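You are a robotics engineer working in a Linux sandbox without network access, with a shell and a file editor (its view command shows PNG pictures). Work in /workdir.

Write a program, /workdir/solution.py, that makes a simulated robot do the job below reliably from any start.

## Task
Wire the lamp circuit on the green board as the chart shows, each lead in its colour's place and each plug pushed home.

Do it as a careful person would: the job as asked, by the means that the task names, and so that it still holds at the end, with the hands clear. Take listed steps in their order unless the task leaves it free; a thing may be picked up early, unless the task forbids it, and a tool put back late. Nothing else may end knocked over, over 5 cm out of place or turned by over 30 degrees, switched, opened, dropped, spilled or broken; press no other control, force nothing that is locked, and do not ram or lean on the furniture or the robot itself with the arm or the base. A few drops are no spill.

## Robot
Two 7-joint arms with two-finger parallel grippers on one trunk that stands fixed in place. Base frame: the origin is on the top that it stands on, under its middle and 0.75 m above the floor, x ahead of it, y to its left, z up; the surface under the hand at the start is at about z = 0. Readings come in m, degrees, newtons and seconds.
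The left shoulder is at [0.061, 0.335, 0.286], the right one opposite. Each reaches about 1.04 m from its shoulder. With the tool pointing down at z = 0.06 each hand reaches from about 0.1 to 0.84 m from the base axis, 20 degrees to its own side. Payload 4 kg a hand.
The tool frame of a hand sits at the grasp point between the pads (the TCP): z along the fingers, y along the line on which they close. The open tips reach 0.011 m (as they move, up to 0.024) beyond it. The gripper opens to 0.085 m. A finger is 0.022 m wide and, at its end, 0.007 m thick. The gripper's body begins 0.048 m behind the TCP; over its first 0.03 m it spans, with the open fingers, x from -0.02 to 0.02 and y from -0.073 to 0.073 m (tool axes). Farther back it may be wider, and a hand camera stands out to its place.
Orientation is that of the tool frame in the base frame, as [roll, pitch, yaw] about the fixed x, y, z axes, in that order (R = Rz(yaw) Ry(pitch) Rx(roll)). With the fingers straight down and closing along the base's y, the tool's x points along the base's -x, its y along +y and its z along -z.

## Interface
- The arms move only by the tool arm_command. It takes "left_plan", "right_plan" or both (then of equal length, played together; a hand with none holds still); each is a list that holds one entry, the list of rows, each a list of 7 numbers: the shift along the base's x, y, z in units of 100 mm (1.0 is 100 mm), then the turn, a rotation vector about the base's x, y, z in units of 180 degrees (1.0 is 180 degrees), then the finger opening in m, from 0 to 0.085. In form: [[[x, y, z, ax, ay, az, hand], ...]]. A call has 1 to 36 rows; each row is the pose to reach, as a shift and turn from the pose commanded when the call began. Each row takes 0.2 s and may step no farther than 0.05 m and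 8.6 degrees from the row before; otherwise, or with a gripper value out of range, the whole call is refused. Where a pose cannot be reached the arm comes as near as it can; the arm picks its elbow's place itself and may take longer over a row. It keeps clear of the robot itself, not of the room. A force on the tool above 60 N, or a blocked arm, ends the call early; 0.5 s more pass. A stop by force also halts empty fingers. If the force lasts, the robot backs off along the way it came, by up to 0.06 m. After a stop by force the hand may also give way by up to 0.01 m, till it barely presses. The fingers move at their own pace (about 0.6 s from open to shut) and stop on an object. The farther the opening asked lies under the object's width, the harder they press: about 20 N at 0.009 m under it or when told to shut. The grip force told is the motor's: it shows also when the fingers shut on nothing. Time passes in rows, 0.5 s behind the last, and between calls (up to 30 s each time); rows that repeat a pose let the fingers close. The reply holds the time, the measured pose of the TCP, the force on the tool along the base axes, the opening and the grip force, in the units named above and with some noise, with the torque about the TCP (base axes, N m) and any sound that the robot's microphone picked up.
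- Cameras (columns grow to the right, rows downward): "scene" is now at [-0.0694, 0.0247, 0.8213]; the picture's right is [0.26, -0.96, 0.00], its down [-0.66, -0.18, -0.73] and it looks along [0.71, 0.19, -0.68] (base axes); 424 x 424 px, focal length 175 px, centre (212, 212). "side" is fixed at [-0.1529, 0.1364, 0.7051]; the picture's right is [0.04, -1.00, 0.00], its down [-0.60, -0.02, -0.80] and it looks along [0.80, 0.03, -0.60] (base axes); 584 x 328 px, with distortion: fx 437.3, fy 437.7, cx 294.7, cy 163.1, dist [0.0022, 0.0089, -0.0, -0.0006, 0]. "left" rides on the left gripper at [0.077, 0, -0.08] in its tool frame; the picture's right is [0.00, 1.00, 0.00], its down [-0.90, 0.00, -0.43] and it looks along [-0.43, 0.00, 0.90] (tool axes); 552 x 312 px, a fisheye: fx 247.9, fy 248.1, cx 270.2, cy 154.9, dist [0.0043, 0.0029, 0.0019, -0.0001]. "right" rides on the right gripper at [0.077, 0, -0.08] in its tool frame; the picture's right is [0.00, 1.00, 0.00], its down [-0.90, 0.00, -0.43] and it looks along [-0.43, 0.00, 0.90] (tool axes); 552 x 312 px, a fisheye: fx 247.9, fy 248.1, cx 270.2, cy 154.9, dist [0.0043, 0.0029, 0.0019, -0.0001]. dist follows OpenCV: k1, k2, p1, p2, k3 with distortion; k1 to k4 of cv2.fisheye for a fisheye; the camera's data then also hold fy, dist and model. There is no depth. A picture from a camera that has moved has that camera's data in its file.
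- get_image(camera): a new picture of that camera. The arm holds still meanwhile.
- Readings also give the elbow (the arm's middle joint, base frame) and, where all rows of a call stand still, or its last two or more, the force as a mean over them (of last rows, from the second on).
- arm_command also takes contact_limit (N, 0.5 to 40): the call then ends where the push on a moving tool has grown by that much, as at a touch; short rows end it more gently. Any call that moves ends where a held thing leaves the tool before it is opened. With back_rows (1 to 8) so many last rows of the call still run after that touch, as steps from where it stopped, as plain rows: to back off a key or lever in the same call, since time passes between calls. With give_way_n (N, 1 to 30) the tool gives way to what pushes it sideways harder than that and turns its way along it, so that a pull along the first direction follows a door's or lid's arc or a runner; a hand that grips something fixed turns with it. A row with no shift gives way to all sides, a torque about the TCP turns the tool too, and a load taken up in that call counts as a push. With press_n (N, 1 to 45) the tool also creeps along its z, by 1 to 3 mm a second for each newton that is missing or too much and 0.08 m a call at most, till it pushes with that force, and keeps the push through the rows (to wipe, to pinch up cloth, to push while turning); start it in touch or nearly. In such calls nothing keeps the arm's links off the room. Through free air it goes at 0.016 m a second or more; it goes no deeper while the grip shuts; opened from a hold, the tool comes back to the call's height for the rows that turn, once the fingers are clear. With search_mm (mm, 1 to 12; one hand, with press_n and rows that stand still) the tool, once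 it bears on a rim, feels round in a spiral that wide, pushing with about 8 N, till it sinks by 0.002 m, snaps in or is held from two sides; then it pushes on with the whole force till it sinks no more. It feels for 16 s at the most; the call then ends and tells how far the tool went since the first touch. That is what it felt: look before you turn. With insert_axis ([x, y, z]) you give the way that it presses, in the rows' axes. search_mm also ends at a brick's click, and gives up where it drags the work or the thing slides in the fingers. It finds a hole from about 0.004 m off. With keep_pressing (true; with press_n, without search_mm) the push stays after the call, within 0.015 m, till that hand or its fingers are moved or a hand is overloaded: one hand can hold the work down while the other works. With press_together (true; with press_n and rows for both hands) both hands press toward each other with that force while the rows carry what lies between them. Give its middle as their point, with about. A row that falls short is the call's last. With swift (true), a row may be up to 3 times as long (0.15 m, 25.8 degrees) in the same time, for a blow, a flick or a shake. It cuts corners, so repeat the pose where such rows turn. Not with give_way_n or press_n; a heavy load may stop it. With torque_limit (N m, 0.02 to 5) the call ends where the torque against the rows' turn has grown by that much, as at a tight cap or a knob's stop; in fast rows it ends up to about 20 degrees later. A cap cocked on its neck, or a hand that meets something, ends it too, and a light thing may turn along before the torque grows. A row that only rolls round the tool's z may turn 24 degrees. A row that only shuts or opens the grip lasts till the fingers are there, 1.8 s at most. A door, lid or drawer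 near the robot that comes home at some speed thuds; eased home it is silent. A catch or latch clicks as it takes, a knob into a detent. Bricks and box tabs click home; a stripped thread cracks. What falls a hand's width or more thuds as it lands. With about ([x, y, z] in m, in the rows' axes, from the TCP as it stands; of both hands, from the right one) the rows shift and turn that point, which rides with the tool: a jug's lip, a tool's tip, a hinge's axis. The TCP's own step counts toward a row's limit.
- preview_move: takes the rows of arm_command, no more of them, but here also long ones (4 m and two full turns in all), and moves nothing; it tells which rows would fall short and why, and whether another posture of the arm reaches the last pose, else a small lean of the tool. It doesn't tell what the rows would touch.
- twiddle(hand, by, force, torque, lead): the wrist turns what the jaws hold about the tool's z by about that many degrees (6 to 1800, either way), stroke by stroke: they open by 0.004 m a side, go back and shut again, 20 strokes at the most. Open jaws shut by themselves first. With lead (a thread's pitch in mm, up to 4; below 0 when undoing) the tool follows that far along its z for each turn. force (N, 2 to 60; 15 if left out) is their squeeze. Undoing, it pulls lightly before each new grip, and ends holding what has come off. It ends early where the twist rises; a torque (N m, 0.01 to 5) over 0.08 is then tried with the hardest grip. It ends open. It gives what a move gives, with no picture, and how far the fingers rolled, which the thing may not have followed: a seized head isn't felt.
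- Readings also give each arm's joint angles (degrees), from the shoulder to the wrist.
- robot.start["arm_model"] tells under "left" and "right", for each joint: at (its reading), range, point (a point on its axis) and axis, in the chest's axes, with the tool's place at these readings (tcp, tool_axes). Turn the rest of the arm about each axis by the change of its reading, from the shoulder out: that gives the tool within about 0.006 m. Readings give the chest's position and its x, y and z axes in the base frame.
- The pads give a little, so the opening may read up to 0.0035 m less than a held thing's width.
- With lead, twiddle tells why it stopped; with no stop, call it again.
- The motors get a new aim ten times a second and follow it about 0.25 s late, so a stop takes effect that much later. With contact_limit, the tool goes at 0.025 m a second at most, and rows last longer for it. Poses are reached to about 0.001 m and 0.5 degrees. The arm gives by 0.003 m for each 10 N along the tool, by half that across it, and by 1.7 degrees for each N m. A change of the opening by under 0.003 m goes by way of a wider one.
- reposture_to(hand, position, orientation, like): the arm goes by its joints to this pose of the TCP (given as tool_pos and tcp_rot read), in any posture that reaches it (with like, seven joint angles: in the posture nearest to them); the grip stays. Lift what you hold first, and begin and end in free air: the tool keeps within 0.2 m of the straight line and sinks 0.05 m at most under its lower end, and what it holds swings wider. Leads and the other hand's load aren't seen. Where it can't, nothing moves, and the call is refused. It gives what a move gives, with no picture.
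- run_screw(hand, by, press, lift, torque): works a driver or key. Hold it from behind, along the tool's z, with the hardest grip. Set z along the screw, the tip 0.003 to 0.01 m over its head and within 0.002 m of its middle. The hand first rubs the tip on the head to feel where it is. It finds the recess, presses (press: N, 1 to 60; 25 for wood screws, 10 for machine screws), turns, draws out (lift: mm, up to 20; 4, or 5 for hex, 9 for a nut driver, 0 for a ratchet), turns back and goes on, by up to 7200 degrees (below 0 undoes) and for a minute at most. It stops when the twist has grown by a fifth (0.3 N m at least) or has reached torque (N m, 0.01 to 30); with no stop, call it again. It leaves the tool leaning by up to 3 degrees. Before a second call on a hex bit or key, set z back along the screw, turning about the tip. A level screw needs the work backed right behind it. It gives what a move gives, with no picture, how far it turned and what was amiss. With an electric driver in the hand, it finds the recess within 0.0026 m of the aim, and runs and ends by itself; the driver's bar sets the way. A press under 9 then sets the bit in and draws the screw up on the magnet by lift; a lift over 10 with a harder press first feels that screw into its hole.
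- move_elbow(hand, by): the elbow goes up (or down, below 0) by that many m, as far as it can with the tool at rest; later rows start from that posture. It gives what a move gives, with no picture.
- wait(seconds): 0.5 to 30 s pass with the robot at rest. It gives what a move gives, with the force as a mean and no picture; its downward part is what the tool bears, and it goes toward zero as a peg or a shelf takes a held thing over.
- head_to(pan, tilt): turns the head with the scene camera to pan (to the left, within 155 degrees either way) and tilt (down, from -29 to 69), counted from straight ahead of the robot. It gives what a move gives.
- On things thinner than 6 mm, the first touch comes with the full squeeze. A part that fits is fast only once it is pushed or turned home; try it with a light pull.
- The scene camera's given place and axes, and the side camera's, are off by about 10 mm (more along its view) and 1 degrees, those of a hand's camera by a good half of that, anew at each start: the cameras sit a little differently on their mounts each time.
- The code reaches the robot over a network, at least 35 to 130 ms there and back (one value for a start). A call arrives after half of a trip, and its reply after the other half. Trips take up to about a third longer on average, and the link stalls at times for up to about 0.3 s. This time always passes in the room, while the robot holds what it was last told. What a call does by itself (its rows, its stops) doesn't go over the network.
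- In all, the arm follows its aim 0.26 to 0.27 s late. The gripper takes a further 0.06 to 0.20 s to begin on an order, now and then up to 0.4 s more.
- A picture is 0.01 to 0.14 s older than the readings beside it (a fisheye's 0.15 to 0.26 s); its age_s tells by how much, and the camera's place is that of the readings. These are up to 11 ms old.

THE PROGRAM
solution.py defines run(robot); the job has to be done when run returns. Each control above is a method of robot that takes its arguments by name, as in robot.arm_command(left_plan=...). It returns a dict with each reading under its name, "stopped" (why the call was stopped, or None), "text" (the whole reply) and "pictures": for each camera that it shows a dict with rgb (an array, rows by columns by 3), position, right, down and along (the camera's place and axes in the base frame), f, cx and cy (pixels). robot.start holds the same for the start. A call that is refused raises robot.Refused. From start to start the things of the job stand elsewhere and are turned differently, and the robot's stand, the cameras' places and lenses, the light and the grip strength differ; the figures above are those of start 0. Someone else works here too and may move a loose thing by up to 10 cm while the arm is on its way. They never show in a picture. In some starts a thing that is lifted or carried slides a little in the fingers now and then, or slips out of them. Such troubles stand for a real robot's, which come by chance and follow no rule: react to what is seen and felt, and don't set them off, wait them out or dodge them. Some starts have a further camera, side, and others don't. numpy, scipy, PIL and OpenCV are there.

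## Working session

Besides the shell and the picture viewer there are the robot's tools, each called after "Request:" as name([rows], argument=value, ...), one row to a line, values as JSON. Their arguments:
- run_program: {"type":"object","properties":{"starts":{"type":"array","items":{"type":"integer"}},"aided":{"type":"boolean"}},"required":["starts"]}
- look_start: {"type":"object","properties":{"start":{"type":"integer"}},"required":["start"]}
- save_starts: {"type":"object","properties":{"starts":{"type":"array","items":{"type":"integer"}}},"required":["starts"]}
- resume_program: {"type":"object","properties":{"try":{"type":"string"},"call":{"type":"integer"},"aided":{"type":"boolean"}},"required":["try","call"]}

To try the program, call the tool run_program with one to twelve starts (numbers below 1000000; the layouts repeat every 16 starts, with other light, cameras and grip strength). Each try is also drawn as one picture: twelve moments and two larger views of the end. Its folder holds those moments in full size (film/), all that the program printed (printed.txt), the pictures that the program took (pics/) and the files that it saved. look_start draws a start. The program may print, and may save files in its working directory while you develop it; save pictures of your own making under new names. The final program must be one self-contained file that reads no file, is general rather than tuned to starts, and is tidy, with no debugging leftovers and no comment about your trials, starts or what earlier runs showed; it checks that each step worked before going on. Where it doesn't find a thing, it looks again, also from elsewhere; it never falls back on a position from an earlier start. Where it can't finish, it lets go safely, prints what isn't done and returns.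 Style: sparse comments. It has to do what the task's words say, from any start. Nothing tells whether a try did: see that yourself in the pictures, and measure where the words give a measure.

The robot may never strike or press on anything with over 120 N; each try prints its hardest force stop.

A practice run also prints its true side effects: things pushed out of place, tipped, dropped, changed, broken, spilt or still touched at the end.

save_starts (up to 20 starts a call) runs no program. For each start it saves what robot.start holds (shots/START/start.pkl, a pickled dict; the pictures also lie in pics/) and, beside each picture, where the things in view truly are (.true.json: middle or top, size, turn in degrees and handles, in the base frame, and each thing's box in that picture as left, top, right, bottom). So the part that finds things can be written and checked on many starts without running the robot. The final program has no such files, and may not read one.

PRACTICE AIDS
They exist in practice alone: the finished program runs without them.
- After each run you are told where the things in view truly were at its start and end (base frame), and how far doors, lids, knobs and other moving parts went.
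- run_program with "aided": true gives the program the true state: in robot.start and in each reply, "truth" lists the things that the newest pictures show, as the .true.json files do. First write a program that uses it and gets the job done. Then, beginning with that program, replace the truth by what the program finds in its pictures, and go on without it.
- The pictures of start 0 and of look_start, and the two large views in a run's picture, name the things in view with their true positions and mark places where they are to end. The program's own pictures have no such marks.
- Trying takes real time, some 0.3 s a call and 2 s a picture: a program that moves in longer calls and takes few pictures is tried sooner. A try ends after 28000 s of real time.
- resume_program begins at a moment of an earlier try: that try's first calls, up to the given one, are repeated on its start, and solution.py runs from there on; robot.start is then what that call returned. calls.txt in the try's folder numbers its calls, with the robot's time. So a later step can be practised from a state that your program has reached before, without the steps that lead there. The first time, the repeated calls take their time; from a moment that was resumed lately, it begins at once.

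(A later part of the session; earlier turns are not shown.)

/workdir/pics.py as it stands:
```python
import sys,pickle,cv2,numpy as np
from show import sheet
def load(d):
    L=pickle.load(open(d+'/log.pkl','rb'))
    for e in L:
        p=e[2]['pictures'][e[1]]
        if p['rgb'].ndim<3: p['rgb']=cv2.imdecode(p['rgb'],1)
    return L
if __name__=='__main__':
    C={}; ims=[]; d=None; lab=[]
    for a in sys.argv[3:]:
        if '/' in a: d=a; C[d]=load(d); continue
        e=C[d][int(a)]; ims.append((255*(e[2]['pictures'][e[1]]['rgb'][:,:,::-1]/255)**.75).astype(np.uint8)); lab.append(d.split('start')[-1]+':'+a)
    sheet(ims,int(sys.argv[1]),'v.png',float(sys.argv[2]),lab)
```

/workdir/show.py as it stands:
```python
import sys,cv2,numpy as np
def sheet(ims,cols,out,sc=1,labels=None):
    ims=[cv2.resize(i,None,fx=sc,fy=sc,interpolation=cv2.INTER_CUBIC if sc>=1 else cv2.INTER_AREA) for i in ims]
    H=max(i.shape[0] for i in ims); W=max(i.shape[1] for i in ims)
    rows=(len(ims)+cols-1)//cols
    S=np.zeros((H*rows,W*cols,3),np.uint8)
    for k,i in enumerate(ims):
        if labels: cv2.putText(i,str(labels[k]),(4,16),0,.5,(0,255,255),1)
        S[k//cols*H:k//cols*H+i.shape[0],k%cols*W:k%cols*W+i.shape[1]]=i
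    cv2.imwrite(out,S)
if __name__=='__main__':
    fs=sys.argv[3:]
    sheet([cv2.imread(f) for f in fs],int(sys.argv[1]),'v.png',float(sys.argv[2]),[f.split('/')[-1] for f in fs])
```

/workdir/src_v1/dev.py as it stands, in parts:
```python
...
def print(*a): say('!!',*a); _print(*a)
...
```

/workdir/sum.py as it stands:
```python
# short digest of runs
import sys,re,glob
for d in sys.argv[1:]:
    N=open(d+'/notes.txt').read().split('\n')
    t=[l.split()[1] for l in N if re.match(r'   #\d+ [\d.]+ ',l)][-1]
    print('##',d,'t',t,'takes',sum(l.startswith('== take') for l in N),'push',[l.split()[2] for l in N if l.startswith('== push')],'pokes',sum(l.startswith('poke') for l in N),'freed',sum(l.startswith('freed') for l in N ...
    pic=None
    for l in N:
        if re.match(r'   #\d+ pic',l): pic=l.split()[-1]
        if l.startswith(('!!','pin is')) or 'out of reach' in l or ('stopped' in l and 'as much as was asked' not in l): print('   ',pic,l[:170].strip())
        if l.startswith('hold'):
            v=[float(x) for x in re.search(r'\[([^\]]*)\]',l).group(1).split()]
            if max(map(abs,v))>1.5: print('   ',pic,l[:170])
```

```bash
cd /workdir && python3 sum.py runs/016_* && cat runs/016_start36/notes.txt | cut -c1-260
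```

```text
## runs/016_start32 t 389.9 takes 6 push [] pokes 6 freed 0
    58 !! All six plugs are home.
## runs/016_start33 t 383.6 takes 6 push [] pokes 10 freed 0
    57 !! All six plugs are home.
## runs/016_start34 t 383.7 takes 7 push [] pokes 6 freed 0
    14 !! Trying again: the plug is out of reach.
    57 !! All six plugs are home.
## runs/016_start35 t 359.8 takes 6 push [] pokes 7 freed 0
    55 !! All six plugs are home.
## runs/016_start36 t 46.3 takes 0 push [] pokes 0 freed 0
    0 #4 23.7 arm_ l  [0.5651, 0.312, 0.289] [136   5   0] F [0.6, 0.0, 0.2] w 0.0853 0.0 q [150 -65  74  70  70 118 176]  {'left hand out of reach, approached as fa': 'row
    1 #6 26.2 arm_ l  [0.5629, 0.3108, 0.2873] [135   5  -1] F [0.5, -0.7, 0.0] w 0.0853 0.0 q [150 -65  74  72  70 117 176]  {'left hand out of reach, approached as fa': 'r
    2 #8 28.5 arm_ l  [0.5607, 0.3089, 0.2849] [134   4  -1] F [-0.2, -0.6, 0.3] w 0.0853 0.1 q [150 -66  72  73  71 117 175]  {'left hand out of reach, approached as fa': '
    3 #10 31.4 arm_ l  [0.5586, 0.3086, 0.2842] [134   4  -1] F [1.0, 0.2, -0.4] w 0.0853 0.1 q [149 -66  72  74  71 117 175]  {'left hand out of reach, approached as fa': '
    4 #12 34.5 arm_ l  [0.5563, 0.308, 0.2833] [132   3  -1] F [-0.3, -0.2, 0.2] w 0.0853 0.0 q [149 -66  70  75  71 117 176]  {'left hand out of reach, approached as fa': '
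    5 #14 37.4 arm_ l  [0.5555, 0.3077, 0.2823] [132   3  -1] F [-0.1, 0.5, -0.4] w 0.0853 0.1 q [149 -67  70  76  71 117 176]  {'left hand out of reach, approached as fa':
    6 #16 40.3 arm_ l  [0.5518, 0.3056, 0.2814] [131   2  -2] F [0.5, -0.3, 0.0] w 0.0853 0.2 q [148 -67  68  78  72 117 175]  {'left hand out of reach, approached as fa': '
    7 #18 43.3 arm_ l  [0.551, 0.3057, 0.2803] [130   2  -2] F [-0.1, 0.2, 1.1] w 0.0853 0.1 q [148 -67  68  78  72 117 175]  {'left hand out of reach, approached as fa': 'r
    8 #20 46.3 arm_ l  [0.5495, 0.3049, 0.2802] [130   2  -2] F [0.3, 0.0, -0.6] w 0.0853 0.1 q [148 -67  68  79  72 117 175]  {'left hand out of reach, approached as fa': '
    9 !! Stopped: the chart could not be read.
    9 !! Not done: no plug is home in +, -, A, B, C, D.
## runs/016_start37 t 386.3 takes 6 push [] pokes 11 freed 0
    56 !! All six plugs are home.
## runs/016_start39 t 367.2 takes 6 push [] pokes 6 freed 0
    55 !! All six plugs are home.
## runs/016_start40 t 382.5 takes 6 push [] pokes 10 freed 2
    58 !! All six plugs are home.
## runs/016_start41 t 435.8 takes 6 push ['+'] pokes 7 freed 1
    65 !! All six plugs are home.
## runs/016_start43 t 527.0 takes 6 push ['C', 'A', '+'] pokes 26 freed 1
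    75 !! All six plugs are home.
   #1 4.1 arm_ r  [0.3593, -0.3293, 0.2994] [180   0   0] F [0.32, -0.04, -0.2] w 0.0852 0.1 q [ 74  -5  71 110   5  72 175]  
   #2 21.2 arm_ l  [0.5653, 0.311, 0.2916] [138   5   0] F [0.19, 0.4, 0.47] w 0.0853 0.0 q [150 -63  77  69  67 115 175]  
   #3 pic left 0
   #4 23.7 arm_ l  [0.5651, 0.312, 0.289] [136   5   0] F [0.6, 0.0, 0.2] w 0.0853 0.0 q [150 -65  74  70  70 118 176]  {'left hand out of reach, approached as fa': 'row 2 (row 2: joint 6, 7 at its end (1 is at the shoulder); short by 0.007 m and 5.0 degrees)'
   #5 pic left 1
   #6 26.2 arm_ l  [0.5629, 0.3108, 0.2873] [135   5  -1] F [0.5, -0.7, 0.0] w 0.0853 0.0 q [150 -65  74  72  70 117 176]  {'left hand out of reach, approached as fa': 'row 2 (row 2: joint 6, 7 at its end (1 is at the shoulder); short by 0.003 m and 5.0 degree
   #7 pic left 2
   #8 28.5 arm_ l  [0.5607, 0.3089, 0.2849] [134   4  -1] F [-0.2, -0.6, 0.3] w 0.0853 0.1 q [150 -66  72  73  71 117 175]  {'left hand out of reach, approached as fa': 'row 2 (row 2: joint 6, 7 at its end (1 is at the shoulder); short by 0.004 m and 5.0 degre
   #9 pic left 3
survey [0.4942 0.395  0.032 ] 48.3414 [ 0.0126  0.0065 -0.0028  0.0021  0.0127 -0.0151] 0.9448 [(array([0.06, 0.01, 0.  ]), np.float64(0.94)), (array([-0.02,  0.04,  0.  ]), np.float64(0.95)), (array([-0.12, -0.11,  0.  ]), np.float64(0.95)), (array([0.09, 0.0
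   #10 31.4 arm_ l  [0.5586, 0.3086, 0.2842] [134   4  -1] F [1.0, 0.2, -0.4] w 0.0853 0.1 q [149 -66  72  74  71 117 175]  {'left hand out of reach, approached as fa': 'row 2 (row 2: joint 6, 7 at its end (1 is at the shoulder); short by 0.003 m and 5.0 degre
   #11 pic left 4
   #12 34.5 arm_ l  [0.5563, 0.308, 0.2833] [132   3  -1] F [-0.3, -0.2, 0.2] w 0.0853 0.0 q [149 -66  70  75  71 117 176]  {'left hand out of reach, approached as fa': 'row 2 (row 2: joint 6, 7 at its end (1 is at the shoulder); short by 0.001 m and 5.0 degre
   #13 pic left 5
   #14 37.4 arm_ l  [0.5555, 0.3077, 0.2823] [132   3  -1] F [-0.1, 0.5, -0.4] w 0.0853 0.1 q [149 -67  70  76  71 117 176]  {'left hand out of reach, approached as fa': 'row 2 (row 2: joint 6, 7 at its end (1 is at the shoulder); short by 0.005 m and 6.0 degr
   #15 pic left 6
   #16 40.3 arm_ l  [0.5518, 0.3056, 0.2814] [131   2  -2] F [0.5, -0.3, 0.0] w 0.0853 0.2 q [148 -67  68  78  72 117 175]  {'left hand out of reach, approached as fa': 'row 2 (row 2: joint 6, 7 at its end (1 is at the shoulder); short by 0.003 m and 5.0 degre
   #17 pic left 7
   #18 43.3 arm_ l  [0.551, 0.3057, 0.2803] [130   2  -2] F [-0.1, 0.2, 1.1] w 0.0853 0.1 q [148 -67  68  78  72 117 175]  {'left hand out of reach, approached as fa': 'row 2 (row 2: joint 6, 7 at its end (1 is at the shoulder); short by 0.007 m and 6.0 degree
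   #19 pic left 8
   #20 46.3 arm_ l  [0.5495, 0.3049, 0.2802] [130   2  -2] F [0.3, 0.0, -0.6] w 0.0853 0.1 q [148 -67  68  79  72 117 175]  {'left hand out of reach, approached as fa': 'row 2 (row 2: joint 6, 7 at its end (1 is at the shoulder); short by 0.003 m and 6.0 degre
   #21 pic left 9
!! Stopped: the chart could not be read.
!! Not done: no plug is home in +, -, A, B, C, D.
```

```bash
cd /workdir && python3 pics.py 3 1 runs/016_start36 4 5 6 7 8 9
```

```text
(no output)
```

View /workdir/v.png

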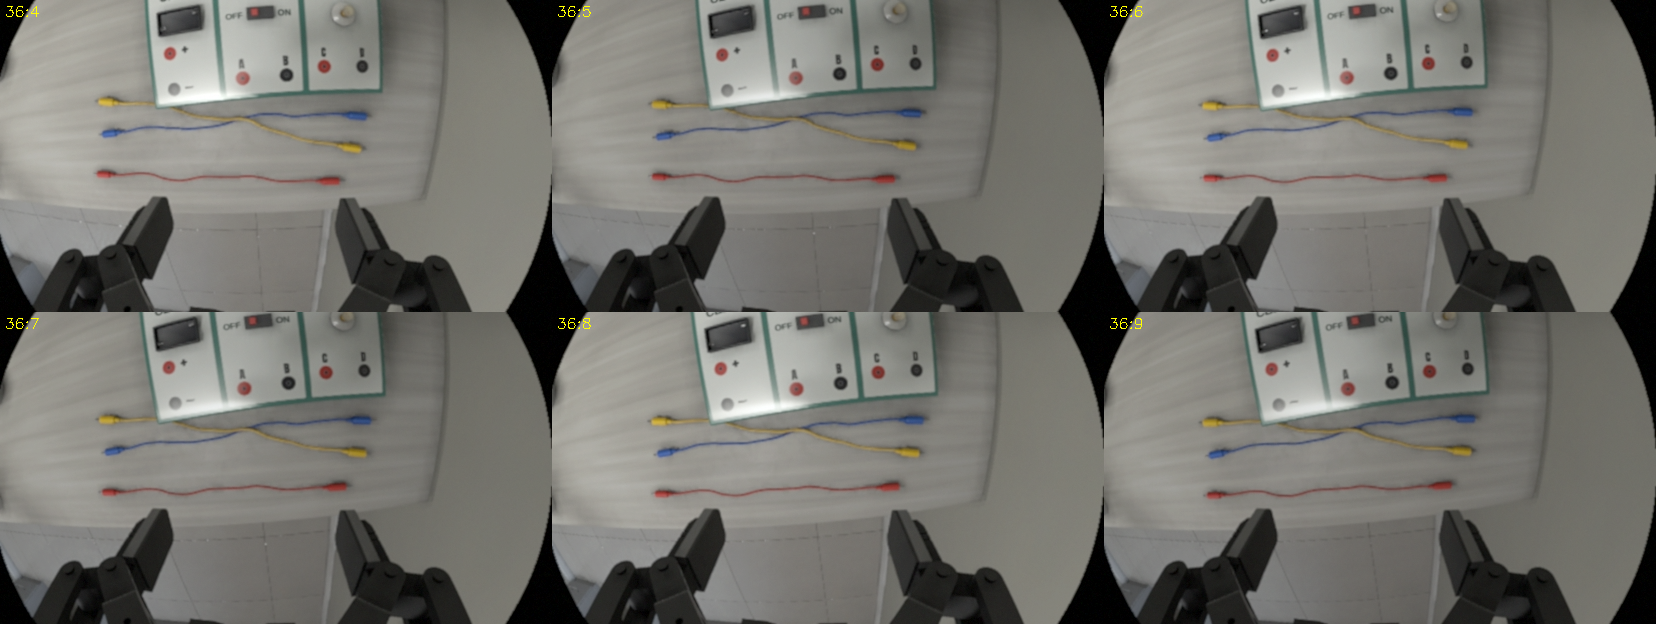

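Request:
save_starts(starts=[36,4,20,52,68,84])

```text
shots/36: start.pkl, pics/000_scene.true.json, pics/000_right.true.json, pics/000_left.true.json, pics/000_side.true.json
shots/4: start.pkl, pics/000_scene.true.json, pics/000_right.true.json, pics/000_left.true.json, pics/000_side.true.json
shots/20: start.pkl, pics/000_scene.true.json, pics/000_right.true.json, pics/000_left.true.json, pics/000_side.true.json
shots/52: start.pkl, pics/000_scene.true.json, pics/000_right.true.json, pics/000_left.true.json, pics/000_side.true.json
shots/68: start.pkl, pics/000_scene.true.json, pics/000_right.true.json, pics/000_left.true.json, pics/000_side.true.json
shots/84: start.pkl, pics/000_scene.true.json, pics/000_right.true.json, pics/000_left.true.json, pics/000_side.true.json
```

```bash
cd /workdir && cat runs/016_start36/calls.txt | head -8 | cut -c1-300; for d in runs/01[0136]_*; do echo -n "$d: "; grep -m1 'arm_ l' $d/notes.txt | cut -c1-140; done
```

```text
1 4.1 s arm_command
2 21.2 s arm_command
3 21.2 s get_image
4 23.7 s arm_command
5 23.8 s get_image
6 26.2 s arm_command
7 26.3 s get_image
8 28.5 s arm_command
runs/010_start1:    #2 14.8 arm_ l  [0.5508, 0.3789, 0.2908] [138   5   0] F [-0.06, 0.11, -0.27] w 0.0854 0.1 q [   7   29   18   72   -5   84 -128]  
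runs/010_start2:    #2 15.5 arm_ l  [0.6, 0.4012, 0.2927] [130   5   0] F [0.17, 0.19, 0.23] w 0.0856 0.0 q [   6   36   24   60   -9   89 -116]  
runs/010_start3:    #2 15.6 arm_ l  [0.5095, 0.3329, 0.2909] [138   5   0] F [0.09, -0.12, 0.05] w 0.0852 0.1 q [   6   23    6   81    1   80 -138]  
runs/010_start4:    #2 15.1 arm_ l  [0.5543, 0.3243, 0.2914] [138   5   0] F [0.01, -0.14, 0.14] w 0.0852 0.1 q [  16   30   24   71   -8   85 -132]  
runs/010_start5:    #2 16.4 arm_ l  [0.5036, 0.3134, 0.2924] [138   5   0] F [0.27, -0.05, -0.37] w 0.0853 0.1 q [  14   22   15   82   -2   80 -138]  
runs/010_start8:    #2 15.9 arm_ l  [0.6139, 0.4016, 0.2927] [142   5   0] F [0.09, -0.12, 0.12] w 0.0853 0.1 q [   4   39   22   54   -9   92 -128]  
runs/011_start10:    #2 15.0 arm_ l  [0.5845, 0.357, 0.2923] [138   5   0] F [0.12, 0.23, -0.23] w 0.0852 0.1 q [  10   34   22   64   -8   87 -129]  
runs/011_start11:    #2 16.3 arm_ l  [0.576, 0.3375, 0.2911] [134   5   0] F [0.08, 0.01, -0.02] w 0.0854 0.0 q [  12   33   20   66   -7   86 -128]  
runs/011_start12:    #2 16.3 arm_ l  [0.5142, 0.3333, 0.2893] [134   5   0] F [0.05, -0.25, 0.16] w 0.0853 0.1 q [  15   24   20   81   -4   80 -129]  
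runs/011_start13:    #2 12.8 arm_ l  [0.6151, 0.3464, 0.2914] [146   5   0] F [-0.01, -0.38, 0.1] w 0.085 0.0 q [   8   39   20   54   -9   92 -139]  
runs/011_start14:    #2 15.9 arm_ l  [0.5857, 0.3965, 0.2917] [134   5   0] F [0.42, 0.11, 0.06] w 0.0852 0.0 q [   7   35   24   63   -9   87 -120]  
runs/011_start15:    #2 15.9 arm_ l  [0.5592, 0.361, 0.2926] [130   5   0] F [0.16, 0.09, -0.09] w 0.085 0.2 q [  12   30   24   71   -8   84 -120]  
runs/011_start6:    #2 15.3 arm_ l  [0.5212, 0.3039, 0.292] [130   5   0] F [-0.09, -0.1, 0.2] w 0.0851 0.1 q [  28   27   37   79  -12   82 -122]  
runs/011_start7:    #2 16.8 arm_ l  [0.608, 0.3852, 0.2925] [134   5   0] F [0.3, -0.1, 0.32] w 0.0854 0.1 q [   5   38   20   57   -8   90 -123]  
runs/011_start9:    #2 14.9 arm_ l  [0.623, 0.4108, 0.2913] [142   5   0] F [-0.14, 0.21, 0.2] w 0.0853 0.0 q [   9   43   37   51  -20   95 -122]  
runs/013_start20:    #2 16.9 arm_ l  [0.5667, 0.3353, 0.2916] [138   5   0] F [0.11, -0.28, -0.14] w 0.0852 0.0 q [  15   32   25   68   -9   86 -130]  
runs/013_start22:    #2 16.7 arm_ l  [0.5201, 0.2975, 0.2919] [130   5   0] F [0.26, -0.18, -0.21] w 0.0852 0.0 q [  20   25   22   79   -5   81 -129]  
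runs/013_start23:    #2 15.6 arm_ l  [0.609, 0.3736, 0.2913] [134   5   0] F [0.61, -0.19, -0.49] w 0.0852 0.0 q [   4   37   14   57   -4   90 -127]  
runs/013_start25:    #2 16.8 arm_ l  [0.631, 0.4037, 0.2914] [142   5   0] F [0.37, -0.38, -0.34] w 0.0854 0.1 q [   2   42   19   48   -8   94 -130]  
runs/013_start26:    #2 13.4 arm_ l  [0.5915, 0.3525, 0.2919] [138   5   0] F [0.22, -0.31, 0.17] w 0.0852 0.0 q [   3   34    8   62   -1   88 -135]  
runs/013_start27:    #3 18.4 arm_ l  [0.5931, 0.3655, 0.2922] [134   5   0] F [0.08, 0.12, -0.09] w 0.0854 0.1 q [   4   35   13   62   -4   88 -128]  
runs/013_start28:    #2 15.9 arm_ l  [0.514, 0.3155, 0.2916] [134   5   0] F [-0.13, 0.04, 0.13] w 0.0851 0.1 q [  19   24   23   80   -6   81 -130]  
runs/013_start29:    #2 12.3 arm_ l  [0.6203, 0.3438, 0.2917] [146   5   0] F [0.01, -0.28, 0.22] w 0.0854 0.1 q [  17   43   41   53  -23   95 -131]  
runs/013_start30:    #2 16.1 arm_ l  [0.5812, 0.4141, 0.2928] [134   5   0] F [0.15, 0.09, 0.05] w 0.0849 0.0 q [   2   34   18   64   -5   87 -121]  
runs/013_start31:    #2 15.4 arm_ l  [0.5519, 0.3653, 0.292] [130   5   0] F [-0.01, -0.1, 0.02] w 0.085 0.1 q [  12   29   24   72   -7   83 -120]  
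runs/016_start32:    #2 23.0 arm_ l  [0.5106, 0.3238, 0.2909] [134   5   0] F [0.32, 0.03, -0.01] w 0.0849 0.1 q [  10   23   10   81    0   80 -134]  
runs/016_start33:    #2 22.4 arm_ l  [0.5485, 0.3774, 0.2918] [134   5   0] F [-0.09, 0.13, 0.05] w 0.0853 0.1 q [   8   29   20   73   -5   83 -124]  
runs/016_start34:    #2 21.7 arm_ l  [0.6063, 0.3947, 0.2919] [130   5   0] F [0.23, 0.07, -0.17] w 0.0851 0.1 q [   9   38   29   58  -13   90 -114]  
runs/016_start35:    #2 22.1 arm_ l  [0.5055, 0.3129, 0.2937] [142   5   0] F [0.0, -0.09, 0.09] w 0.0853 0.0 q [  25   24   32   81   -9   82 -135]  
runs/016_start36:    #2 21.2 arm_ l  [0.5653, 0.311, 0.2916] [138   5   0] F [0.19, 0.4, 0.47] w 0.0853 0.0 q [150 -63  77  69  67 115 175]  
runs/016_start37:    #2 23.6 arm_ l  [0.5068, 0.2964, 0.2918] [138   5   0] F [-0.32, -0.17, -0.22] w 0.085 0.1 q [  19   23   20   81   -4   80 -138]  
runs/016_start39:    #2 22.6 arm_ l  [0.5941, 0.3705, 0.2923] [134   5   0] F [-0.01, -0.24, 0.08] w 0.085 0.1 q [   4   35   13   61   -4   88 -127]  
runs/016_start40:    #2 22.1 arm_ l  [0.6125, 0.4028, 0.2924] [142   5   0] F [-0.06, -0.34, 0.12] w 0.0851 0.1 q [   1   39   15   54   -6   91 -131]  
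runs/016_start41:    #2 22.5 arm_ l  [0.6235, 0.4205, 0.2919] [142   5   0] F [0.04, -0.03, 0.15] w 0.0854 0.1 q [  -1   41   14   50   -6   93 -130]  
runs/016_start43:    #2 22.9 arm_ l  [0.5732, 0.341, 0.2914] [134   5   0] F [0.06, 0.2, 0.05] w 0.0849 0.1 q [  10   32   18   67   -5   86 -128]  
```

View /workdir/runs/016_start36/film.png

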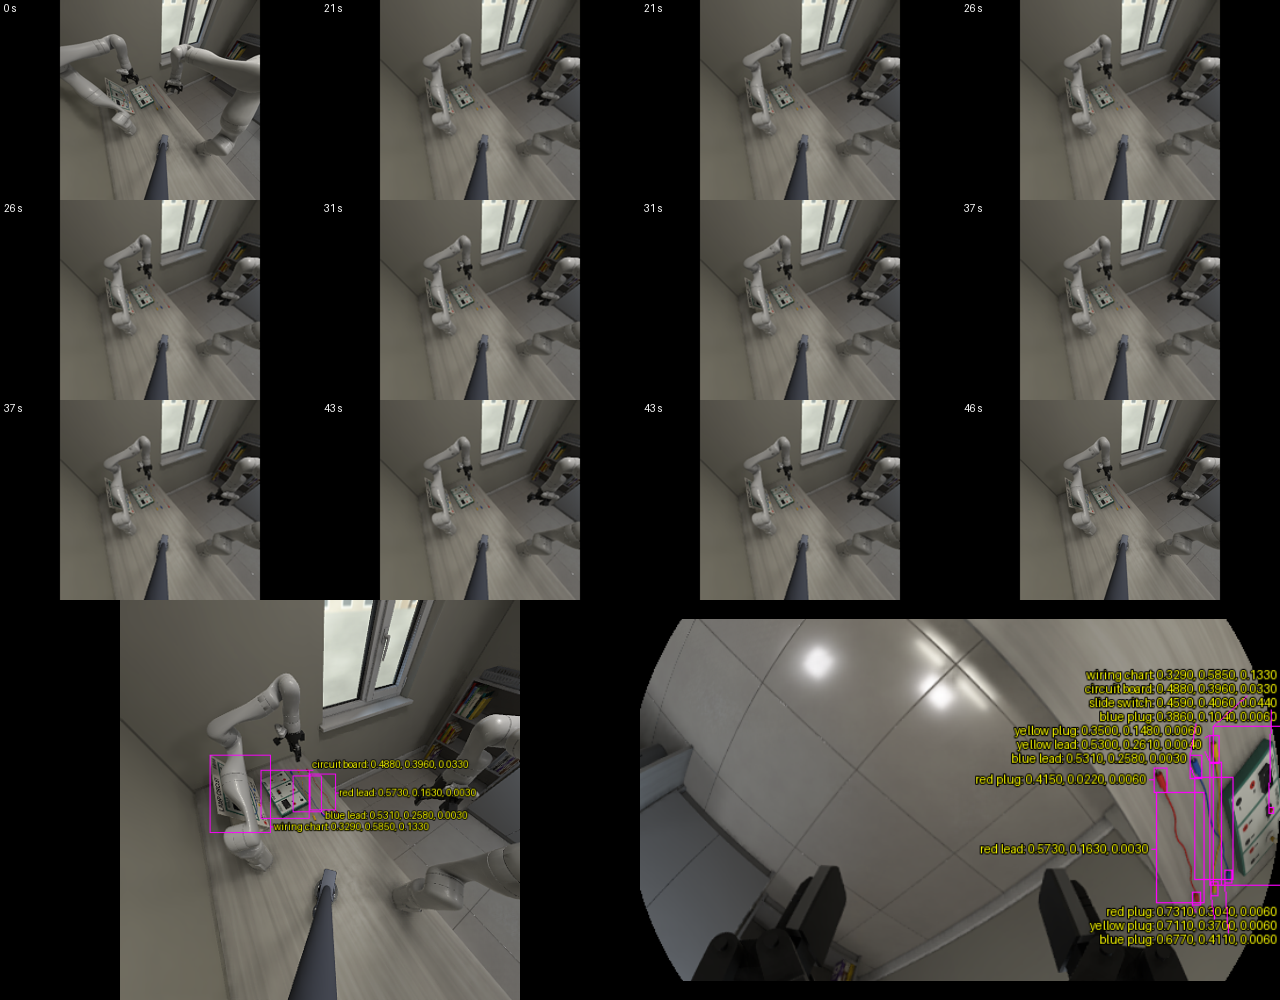

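Request:
save_starts(starts=[100,101,102,103,104,105,106,107,108,109,110,111,112,113,114,115,116,117,118,119])

```text
shots/100: start.pkl, pics/000_scene.true.json, pics/000_right.true.json, pics/000_left.true.json, pics/000_side.true.json
shots/101: start.pkl, pics/000_scene.true.json, pics/000_right.true.json, pics/000_left.true.json, pics/000_side.true.json
shots/102: start.pkl, pics/000_scene.true.json, pics/000_right.true.json, pics/000_left.true.json, pics/000_side.true.json
shots/103: start.pkl, pics/000_scene.true.json, pics/000_right.true.json, pics/000_left.true.json, pics/000_side.true.json
shots/104: start.pkl, pics/000_scene.true.json, pics/000_right.true.json, pics/000_left.true.json, pics/000_side.true.json
shots/105: start.pkl, pics/000_scene.true.json, pics/000_right.true.json, pics/000_left.true.json, pics/000_side.true.json
shots/106: start.pkl, pics/000_scene.true.json, pics/000_right.true.json, pics/000_left.true.json, pics/000_side.true.json
shots/107: start.pkl, pics/000_scene.true.json, pics/000_right.true.json, pics/000_left.true.json, pics/000_side.true.json
shots/108: start.pkl, pics/000_scene.true.json, pics/000_right.true.json, pics/000_left.true.json, pics/000_side.true.json
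shots/109: start.pkl, pics/000_scene.true.json, pics/000_right.true.json, pics/000_left.true.json, pics/000_side.true.json
shots/110: start.pkl, pics/000_scene.true.json, pics/000_right.true.json, pics/000_left.true.json, pics/000_side.true.json
shots/111: start.pkl, pics/000_scene.true.json, pics/000_right.true.json, pics/000_left.true.json, pics/000_side.true.json
shots/112: start.pkl, pics/000_scene.true.json, pics/000_right.true.json, pics/000_left.true.json, pics/000_side.true.json
shots/113: start.pkl, pics/000_scene.true.json, pics/000_right.true.json, pics/000_left.true.json, pics/000_side.true.json
shots/114: start.pkl, pics/000_scene.true.json, pics/000_right.true.json, pics/000_left.true.json, pics/000_side.true.json
shots/115: start.pkl, pics/000_scene.true.json, pics/000_right.true.json, pics/000_left.true.json, pics/000_side.true.json
shots/116: start.pkl, pics/000_scene.true.json, pics/000_right.true.json, pics/000_left.true.json, pics/000_side.true.json
shots/117: start.pkl, pics/000_scene.true.json, pics/000_right.true.json, pics/000_left.true.json, pics/000_side.true.json
shots/118: start.pkl, pics/000_scene.true.json, pics/000_right.true.json, pics/000_left.true.json, pics/000_side.true.json
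shots/119: start.pkl, pics/000_scene.true.json, pics/000_right.true.json, pics/000_left.true.json, pics/000_side.true.json
```

Request:
save_starts(starts=[120,121,122,123,124,125,126,127,128,129,130,131,132,133,134,135,136,137,138,139])

```text
shots/120: start.pkl, pics/000_scene.true.json, pics/000_right.true.json, pics/000_left.true.json, pics/000_side.true.json
shots/121: start.pkl, pics/000_scene.true.json, pics/000_right.true.json, pics/000_left.true.json, pics/000_side.true.json
shots/122: start.pkl, pics/000_scene.true.json, pics/000_right.true.json, pics/000_left.true.json, pics/000_side.true.json
shots/123: start.pkl, pics/000_scene.true.json, pics/000_right.true.json, pics/000_left.true.json, pics/000_side.true.json
shots/124: start.pkl, pics/000_scene.true.json, pics/000_right.true.json, pics/000_left.true.json, pics/000_side.true.json
shots/125: start.pkl, pics/000_scene.true.json, pics/000_right.true.json, pics/000_left.true.json, pics/000_side.true.json
shots/126: start.pkl, pics/000_scene.true.json, pics/000_right.true.json, pics/000_left.true.json, pics/000_side.true.json
shots/127: start.pkl, pics/000_scene.true.json, pics/000_right.true.json, pics/000_left.true.json, pics/000_side.true.json
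shots/128: start.pkl, pics/000_scene.true.json, pics/000_right.true.json, pics/000_left.true.json, pics/000_side.true.json
shots/129: start.pkl, pics/000_scene.true.json, pics/000_right.true.json, pics/000_left.true.json, pics/000_side.true.json
shots/130: start.pkl, pics/000_scene.true.json, pics/000_right.true.json, pics/000_left.true.json, pics/000_side.true.json
shots/131: start.pkl, pics/000_scene.true.json, pics/000_right.true.json, pics/000_left.true.json, pics/000_side.true.json
shots/132: start.pkl, pics/000_scene.true.json, pics/000_right.true.json, pics/000_left.true.json, pics/000_side.true.json
shots/133: start.pkl, pics/000_scene.true.json, pics/000_right.true.json, pics/000_left.true.json, pics/000_side.true.json
shots/134: start.pkl, pics/000_scene.true.json, pics/000_right.true.json, pics/000_left.true.json, pics/000_side.true.json
shots/135: start.pkl, pics/000_scene.true.json, pics/000_right.true.json, pics/000_left.true.json, pics/000_side.true.json
shots/136: start.pkl, pics/000_scene.true.json, pics/000_right.true.json, pics/000_left.true.json, pics/000_side.true.json
shots/137: start.pkl, pics/000_scene.true.json, pics/000_right.true.json, pics/000_left.true.json, pics/000_side.true.json
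shots/138: start.pkl, pics/000_scene.true.json, pics/000_right.true.json, pics/000_left.true.json, pics/000_side.true.json
shots/139: start.pkl, pics/000_scene.true.json, pics/000_right.true.json, pics/000_left.true.json, pics/000_side.true.json
```

```bash
cd /workdir && cat > post.py <<'E'
import pickle,glob,numpy as np
np.set_printoptions(precision=2,suppress=True,linewidth=220)
for d in sorted(glob.glob('shots/*'),key=lambda d:int(d.split('/')[1])):
    s=pickle.load(open(d+'/start.pkl','rb'))
    print(d.split('/')[1].rjust(4),'L',np.round(s['left_joint angles']).astype(int),np.array(s['left_tool_pos']),np.round(s['left_tcp_rot']),np.array(s['left_elbow']),'R',np.round(s['right_joint angles']).astype(int),np.array(s['right_tool_pos']),np.array(s['right_elbow']))
print(s['arm_model']['left'])
E
python3 post.py
```

```text
   0 L [   7    9   38   91   -6   82 -149] [0.4  0.48 0.34] [180.  -0. 180.] [0.13 0.33 0.7 ] R [ 47  26  -4  81   2  74 129] [0.37 0.04 0.27] [ 0.19 -0.2   0.67]
   1 L [ -10   21   30   91  -11   71 -138] [0.44 0.56 0.26] [180.   0. 180.] [0.21 0.36 0.68] R [ 47  22   0  80   0  78 133] [0.38 0.01 0.3 ] [ 0.17 -0.22  0.68]
   2 L [  -2   26   36   85  -16   74 -140] [0.48 0.54 0.27] [180.   0. 180.] [0.25 0.34 0.66] R [ 46  38   0  60   0  83 134] [0.45 0.08 0.27] [ 0.24 -0.15  0.62]
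   3 L [ -20   14   21   92   -5   75 -138] [0.39 0.57 0.3 ] [-180.    0. -180.] [0.16 0.37 0.69] R [ 47  21   1  78   0  80 134] [0.38 0.01 0.32] [ 0.17 -0.22  0.68]
   4 L [   1   23   36   80  -14   81 -145] [0.49 0.51 0.31] [-180.    0. -180.] [0.23 0.33 0.67] R [ 46  23  -1  87   0  70 134] [0.38 0.   0.26] [ 0.18 -0.22  0.67]
   5 L [ -15   26   28   79  -12   78 -137] [0.47 0.59 0.29] [180.   0. 180.] [0.24 0.39 0.66] R [ 50  23   3  69  -1  89 132] [0.38 0.03 0.36] [ 0.17 -0.21  0.68]
   6 L [  12   22   52   80  -17   86 -140] [0.46 0.5  0.34] [ 180.    0. -180.] [0.22 0.3  0.67] R [ 49  25   0  80   0  75 131] [0.37 0.03 0.28] [ 0.18 -0.2   0.66]
   7 L [   0    7   33   94   -4   80 -146] [0.37 0.5  0.34] [-180.    0.  180.] [0.11 0.34 0.7 ] R [ 46  23   0  87   0  70 134] [0.38 0.   0.26] [ 0.18 -0.22  0.67]
   8 L [   1   10   32   93   -6   79 -148] [0.4  0.49 0.33] [ 180.    0. -180.] [0.14 0.33 0.7 ] R [ 46  20   0  74   0  85 134] [0.38 0.   0.34] [ 0.16 -0.23  0.68]
   9 L [  20   17   51  100  -14   70 -145] [0.43 0.46 0.27] [-180.    0.  180.] [0.18 0.29 0.68] R [ 51  27   0  76   0  76 129] [0.37 0.06 0.28] [ 0.19 -0.18  0.66]
  10 L [   1    7   35   96   -4   78 -145] [0.37 0.5  0.33] [ 180.    0. -180.] [0.11 0.33 0.71] R [ 52  26   2  66  -1  88 129] [0.37 0.07 0.34] [ 0.18 -0.18  0.66]
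  11 L [   0   12   35   88   -7   83 -145] [0.41 0.51 0.35] [-180.    0. -180.] [0.15 0.34 0.7 ] R [ 49  22   2  74  -1  84 133] [0.38 0.02 0.33] [ 0.17 -0.21  0.67]
  12 L [  -6   22   34   91  -13   70 -138] [0.44 0.55 0.26] [180.   0. 180.] [0.22 0.35 0.68] R [ 51  30  -1  81   1  69 128] [0.37 0.07 0.23] [ 0.2  -0.17  0.65]
  13 L [ -16   30   28   74  -14   80 -136] [0.49 0.61 0.28] [-180.    0.  180.] [0.26 0.4  0.65] R [  42   29   68   89  -28   80 -152] [ 0.5  -0.34  0.28] [ 0.23 -0.2   0.65]
  14 L [   0   22   36   78  -13   84 -144] [0.48 0.52 0.33] [-180.    0. -180.] [0.22 0.34 0.67] R [ 48  39   2  61  -1  80 134] [0.45 0.09 0.25] [ 0.24 -0.14  0.62]
  15 L [   0   22   38   84  -13   79 -142] [0.47 0.52 0.3 ] [-180.    0. -180.] [0.22 0.34 0.67] R [ 47  24  -1  84   0  71 132] [0.38 0.02 0.26] [ 0.18 -0.21  0.67]
  20 L [  -8   28   37   79  -17   78 -135] [0.48 0.58 0.28] [-180.    0. -180.] [0.26 0.37 0.65] R [ 48  25   0  83   0  72 131] [0.38 0.03 0.26] [ 0.18 -0.2   0.67]
  36 L [103 -36  72 101  34  91 146] [0.38 0.39 0.33] [-180.    0. -180.] [0.12 0.56 0.63] R [ 48  22   1  78   0  80 133] [0.38 0.01 0.32] [ 0.17 -0.22  0.67]
  52 L [   2   13   36   87   -7   83 -146] [0.42 0.5  0.35] [-180.    0.  180.] [0.15 0.34 0.69] R [ 50  24   1  74  -1  82 131] [0.37 0.04 0.32] [ 0.18 -0.2   0.67]
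  68 L [  11    7   31   96   -4   78 -159] [0.4  0.43 0.33] [ 180.    0. -180.] [0.12 0.32 0.7 ] R [ 48  23   0  75   0  82 132] [0.38 0.03 0.32] [ 0.17 -0.21  0.67]
  84 L [ -21   23   25   80  -10   80 -133] [0.43 0.62 0.3 ] [180.   0. 180.] [0.21 0.4  0.67] R [ 48  23   0  78   0  79 132] [0.38 0.02 0.31] [ 0.17 -0.21  0.67]
 100 L [  41   14   69  102  -14   73 -149] [0.41 0.41 0.29] [-180.    0.  180.] [0.15 0.27 0.69] R [ 48  25  -1  81   0  74 131] [0.38 0.03 0.27] [ 0.18 -0.2   0.67]
 101 L [105 -37  74 102  35  90 144] [0.39 0.38 0.32] [-180.    0. -180.] [0.13 0.57 0.62] R [ 50  25   0  66   0  89 130] [0.37 0.05 0.36] [ 0.18 -0.2   0.67]
 102 L [  12   12   40   90   -8   80 -151] [0.43 0.46 0.33] [ 180.    0. -180.] [0.15 0.32 0.7 ] R [ 50  26   1  79   0  75 131] [0.37 0.04 0.28] [ 0.18 -0.19  0.67]
 103 L [ -22   21   21   86   -8   74 -137] [0.42 0.6  0.28] [-180.    0.  180.] [0.2  0.39 0.68] R [ 50  22   2  70  -1  88 132] [0.38 0.03 0.35] [ 0.17 -0.21  0.67]
 104 L [ -15    4   20   93   -2   83 -144] [0.35 0.52 0.36] [ 180.    0. -180.] [0.09 0.34 0.71] R [ 49  25   0  78   0  77 131] [0.37 0.04 0.29] [ 0.18 -0.2   0.67]
 105 L [   1   14   34   98   -8   71 -145] [0.41 0.5  0.28] [-180.    0.  180.] [0.16 0.33 0.7 ] R [ 46  23   0  86   0  71 134] [0.38 0.   0.26] [ 0.18 -0.22  0.67]
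 106 L [  10   10   32  100   -6   71 -156] [0.41 0.44 0.29] [-180.    0.  180.] [0.14 0.32 0.7 ] R [ 48  24   0  84   0  72 132] [0.38 0.02 0.26] [ 0.18 -0.21  0.67]
 107 L [   3   21   38   95  -14   69 -142] [0.45 0.51 0.25] [-180.    0. -180.] [0.22 0.33 0.67] R [ 46  38   0  60   0  83 134] [0.45 0.08 0.27] [ 0.24 -0.15  0.62]
 108 L [  10    7   38   92   -4   82 -151] [0.39 0.47 0.35] [180.   0. 180.] [0.11 0.33 0.7 ] R [ 51  27   2  80  -1  73 130] [0.37 0.05 0.26] [ 0.18 -0.18  0.66]
 109 L [ -15   27   27   82  -12   74 -137] [0.47 0.59 0.26] [-180.    0. -180.] [0.24 0.39 0.66] R [  38   28   60   92  -24   75 -155] [ 0.5  -0.34  0.26] [ 0.22 -0.21  0.66]
 110 L [ -14   10   26   88   -4   84 -140] [0.37 0.55 0.36] [-180.    0.  180.] [0.13 0.35 0.7 ] R [ 47  22   0  71   0  87 132] [0.38 0.02 0.35] [ 0.17 -0.22  0.68]
 111 L [  -5   17   34   96  -10   70 -139] [0.41 0.54 0.27] [ 180.    0. -180.] [0.19 0.35 0.69] R [ 51  26   0  76   0  78 129] [0.37 0.05 0.29] [ 0.18 -0.19  0.66]
 112 L [  -7   30   40   76  -18   81 -135] [0.49 0.58 0.29] [-180.    0. -180.] [0.27 0.36 0.65] R [ 48  20   3  74  -1  87 135] [ 0.38 -0.    0.35] [ 0.16 -0.23  0.68]
 113 L [  22   15   55   95  -13   76 -146] [0.43 0.46 0.31] [-180.    0. -180.] [0.17 0.3  0.69] R [ 51  26   2  80  -1  74 131] [0.37 0.04 0.27] [ 0.18 -0.19  0.66]
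 114 L [ -15   27   27   82  -12   73 -138] [0.48 0.58 0.26] [-180.    0. -180.] [0.25 0.39 0.66] R [ 50  23   1  71   0  86 132] [0.38 0.03 0.34] [ 0.17 -0.21  0.67]
 115 L [  28   22   64  102  -22   69 -137] [0.43 0.46 0.25] [-180.    0.  180.] [0.21 0.26 0.67] R [ 50  25   0  76   0  79 131] [0.37 0.04 0.3 ] [ 0.18 -0.2   0.67]
 116 L [  12   22   50   78  -17   88 -144] [0.48 0.48 0.35] [-180.    0. -180.] [0.22 0.3  0.67] R [ 54  25   5  68  -2  87 131] [0.37 0.05 0.34] [ 0.17 -0.19  0.67]
 117 L [  -6   14   34   89   -8   79 -139] [0.4  0.54 0.32] [ 180.    0. -180.] [0.16 0.35 0.69] R [ 46  19   1  78   0  83 135] [ 0.38 -0.01  0.33] [ 0.16 -0.23  0.68]
 118 L [  24   23   60   94  -20   75 -140] [0.45 0.46 0.28] [-180.    0.  180.] [0.22 0.27 0.67] R [ 51  25   1  73   0  82 130] [0.37 0.05 0.31] [ 0.18 -0.19  0.66]
 119 L [   4   21   38   93  -14   71 -143] [0.46 0.5  0.26] [-180.    0. -180.] [0.21 0.32 0.68] R [ 49  22   2  72  -1  86 133] [0.38 0.02 0.34] [ 0.17 -0.21  0.68]
 120 L [ -20   19   22   81   -7   82 -138] [0.42 0.59 0.33] [-180.    0.  180.] [0.19 0.38 0.68] R [ 47  22   0  82   0  76 133] [0.38 0.01 0.29] [ 0.17 -0.22  0.67]
 121 L [   4   18   40   83  -12   83 -144] [0.45 0.5  0.33] [ 180.    0. -180.] [0.2  0.33 0.68] R [ 46  21   0  83   0  76 134] [0.38 0.   0.29] [ 0.17 -0.23  0.68]
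 122 L [  23    8   52   94   -6   82 -150] [0.39 0.46 0.35] [-180.    0. -180.] [0.12 0.31 0.7 ] R [ 50  25   0  74   0  81 130] [0.37 0.05 0.31] [ 0.18 -0.19  0.67]
 123 L [ -22   13   21   85   -5   82 -137] [0.38 0.58 0.34] [-180.    0.  180.] [0.15 0.37 0.7 ] R [ 46  22   0  84   0  73 133] [0.38 0.01 0.28] [ 0.17 -0.22  0.67]
 124 L [  -1   18   40   80  -12   86 -140] [0.44 0.53 0.35] [180.   0. 180.] [0.2  0.34 0.69] R [ 47  22   0  83   0  74 133] [0.38 0.01 0.28] [ 0.17 -0.22  0.68]
 125 L [   1    7   33   92   -4   82 -148] [0.38 0.5  0.35] [-180.    0. -180.] [0.12 0.34 0.7 ] R [  31   25   47   94  -19   70 -160] [ 0.5  -0.34  0.24] [ 0.22 -0.24  0.66]
 126 L [   4   10   33   99   -6   73 -149] [0.4  0.48 0.3 ] [180.   0. 180.] [0.14 0.33 0.7 ] R [ 50  25   1  72   0  83 130] [0.37 0.05 0.32] [ 0.18 -0.2   0.67]
 127 L [ -21   10   20   87   -3   83 -139] [0.37 0.56 0.35] [ 180.    0. -180.] [0.13 0.36 0.7 ] R [ 52  27   0  70   0  83 128] [0.37 0.07 0.31] [ 0.18 -0.18  0.66]
 128 L [ -20   16   22   87   -6   78 -137] [0.4  0.58 0.31] [-180.    0.  180.] [0.17 0.38 0.69] R [ 50  25   0  69   0  86 130] [0.37 0.05 0.34] [ 0.18 -0.2   0.67]
 129 L [  -8    8   26   94   -4   79 -144] [0.37 0.52 0.33] [180.   0. 180.] [0.12 0.35 0.7 ] R [ 52  26   0  71   0  82 129] [0.37 0.06 0.31] [ 0.18 -0.19  0.66]
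 130 L [ -14   20   26   84   -9   78 -139] [0.44 0.57 0.3 ] [-180.    0. -180.] [0.2  0.37 0.68] R [ 51  26   1  74   0  80 130] [0.37 0.05 0.3 ] [ 0.18 -0.19  0.67]
 131 L [ -22   24   26   85  -11   74 -131] [0.42 0.62 0.27] [ 180.    0. -180.] [0.22 0.4  0.67] R [ 48  24   0  84   0  72 133] [0.38 0.02 0.27] [ 0.18 -0.21  0.67]
 132 L [   3   20   38   79  -12   85 -146] [0.47 0.5  0.34] [ 180.    0. -180.] [0.21 0.33 0.68] R [ 47  22   0  78   0  80 133] [0.38 0.01 0.31] [ 0.17 -0.22  0.68]
 133 L [   9   22   56   79  -18   88 -135] [0.45 0.53 0.35] [ 180.    0. -180.] [0.22 0.31 0.68] R [ 44  22  -2  88   1  70 134] [ 0.38 -0.01  0.26] [ 0.18 -0.23  0.67]
 134 L [ -18   26   25   82  -11   75 -136] [0.46 0.6  0.27] [-180.    0.  180.] [0.24 0.39 0.66] R [ 48  21   3  73  -1  86 134] [0.38 0.01 0.35] [ 0.16 -0.22  0.68]
 135 L [  20   12   54   95  -10   79 -144] [0.4  0.48 0.32] [ 180.    0. -180.] [0.14 0.31 0.7 ] R [ 54  27   3  63  -2  90 129] [0.37 0.07 0.35] [ 0.18 -0.17  0.66]
 136 L [ -26   24   16   84   -7   73 -138] [0.44 0.61 0.27] [ 180.    0. -180.] [0.21 0.41 0.67] R [ 49  24   0  75   0  81 131] [0.37 0.03 0.31] [ 0.18 -0.2   0.67]
 137 L [  -6    4   23   98   -2   78 -151] [0.36 0.48 0.33] [-180.    0. -180.] [0.09 0.34 0.71] R [ 48  20   2  76  -1  83 134] [0.38 0.   0.33] [ 0.16 -0.22  0.68]
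 138 L [ -27   25   24   72  -10   85 -130] [0.42 0.65 0.33] [-180.    0. -180.] [0.22 0.42 0.67] R [ 51  26   2  79  -1  75 131] [0.37 0.04 0.27] [ 0.18 -0.19  0.66]
 139 L [ -29   24   15   85   -6   72 -135] [0.42 0.62 0.26] [-180.    0.  180.] [0.21 0.42 0.67] R [ 47  38   0  60   0  82 133] [0.45 0.09 0.26] [ 0.24 -0.14  0.62]
{'at': [-29.27, 23.51, 14.68, 85.34, -6.1, 71.93, -135.34], 'range': [[-175.0, 175.0], [-126.0, 126.0], [-175.0, 175.0], [2.0, 145.0], [-175.0, 175.0], [-117.0, 117.0], [-175.0, 175.0]], 'point': [[0.06, 0.33, -0.1283], [0.0574, 0.3347, 0.0], [0.1275, 0.3813, 0.1929], [0.205, 0.4177, 0.3852], [0.3502, 0.5523, 0.3199], [0.4219, 0.623, 0.2871], [0.4221, 0.6229, 0.1196]], 'axis': [[0.0, 0.0, -1.0], [-0.4889, 0.8723, 0.0], [0.348, 0.1951, 0.917], [-0.6757, 0.7303, 0.1011], [0.676, 0.6684, -0.3101], [-0.7031, 0.7111, 0.0001], [-0.0001, 0.0001, -1.0]], 'slides': [False, False, False, False, False, False, False], 'tcp': [0.4221, 0.6229, -0.0224], 'tool_axes': [[-1.0, -0.0003, 0.0001], [-0.0003, 1.0, 0.0001], [-0.0001, 0.0001, -1.0]]}
```

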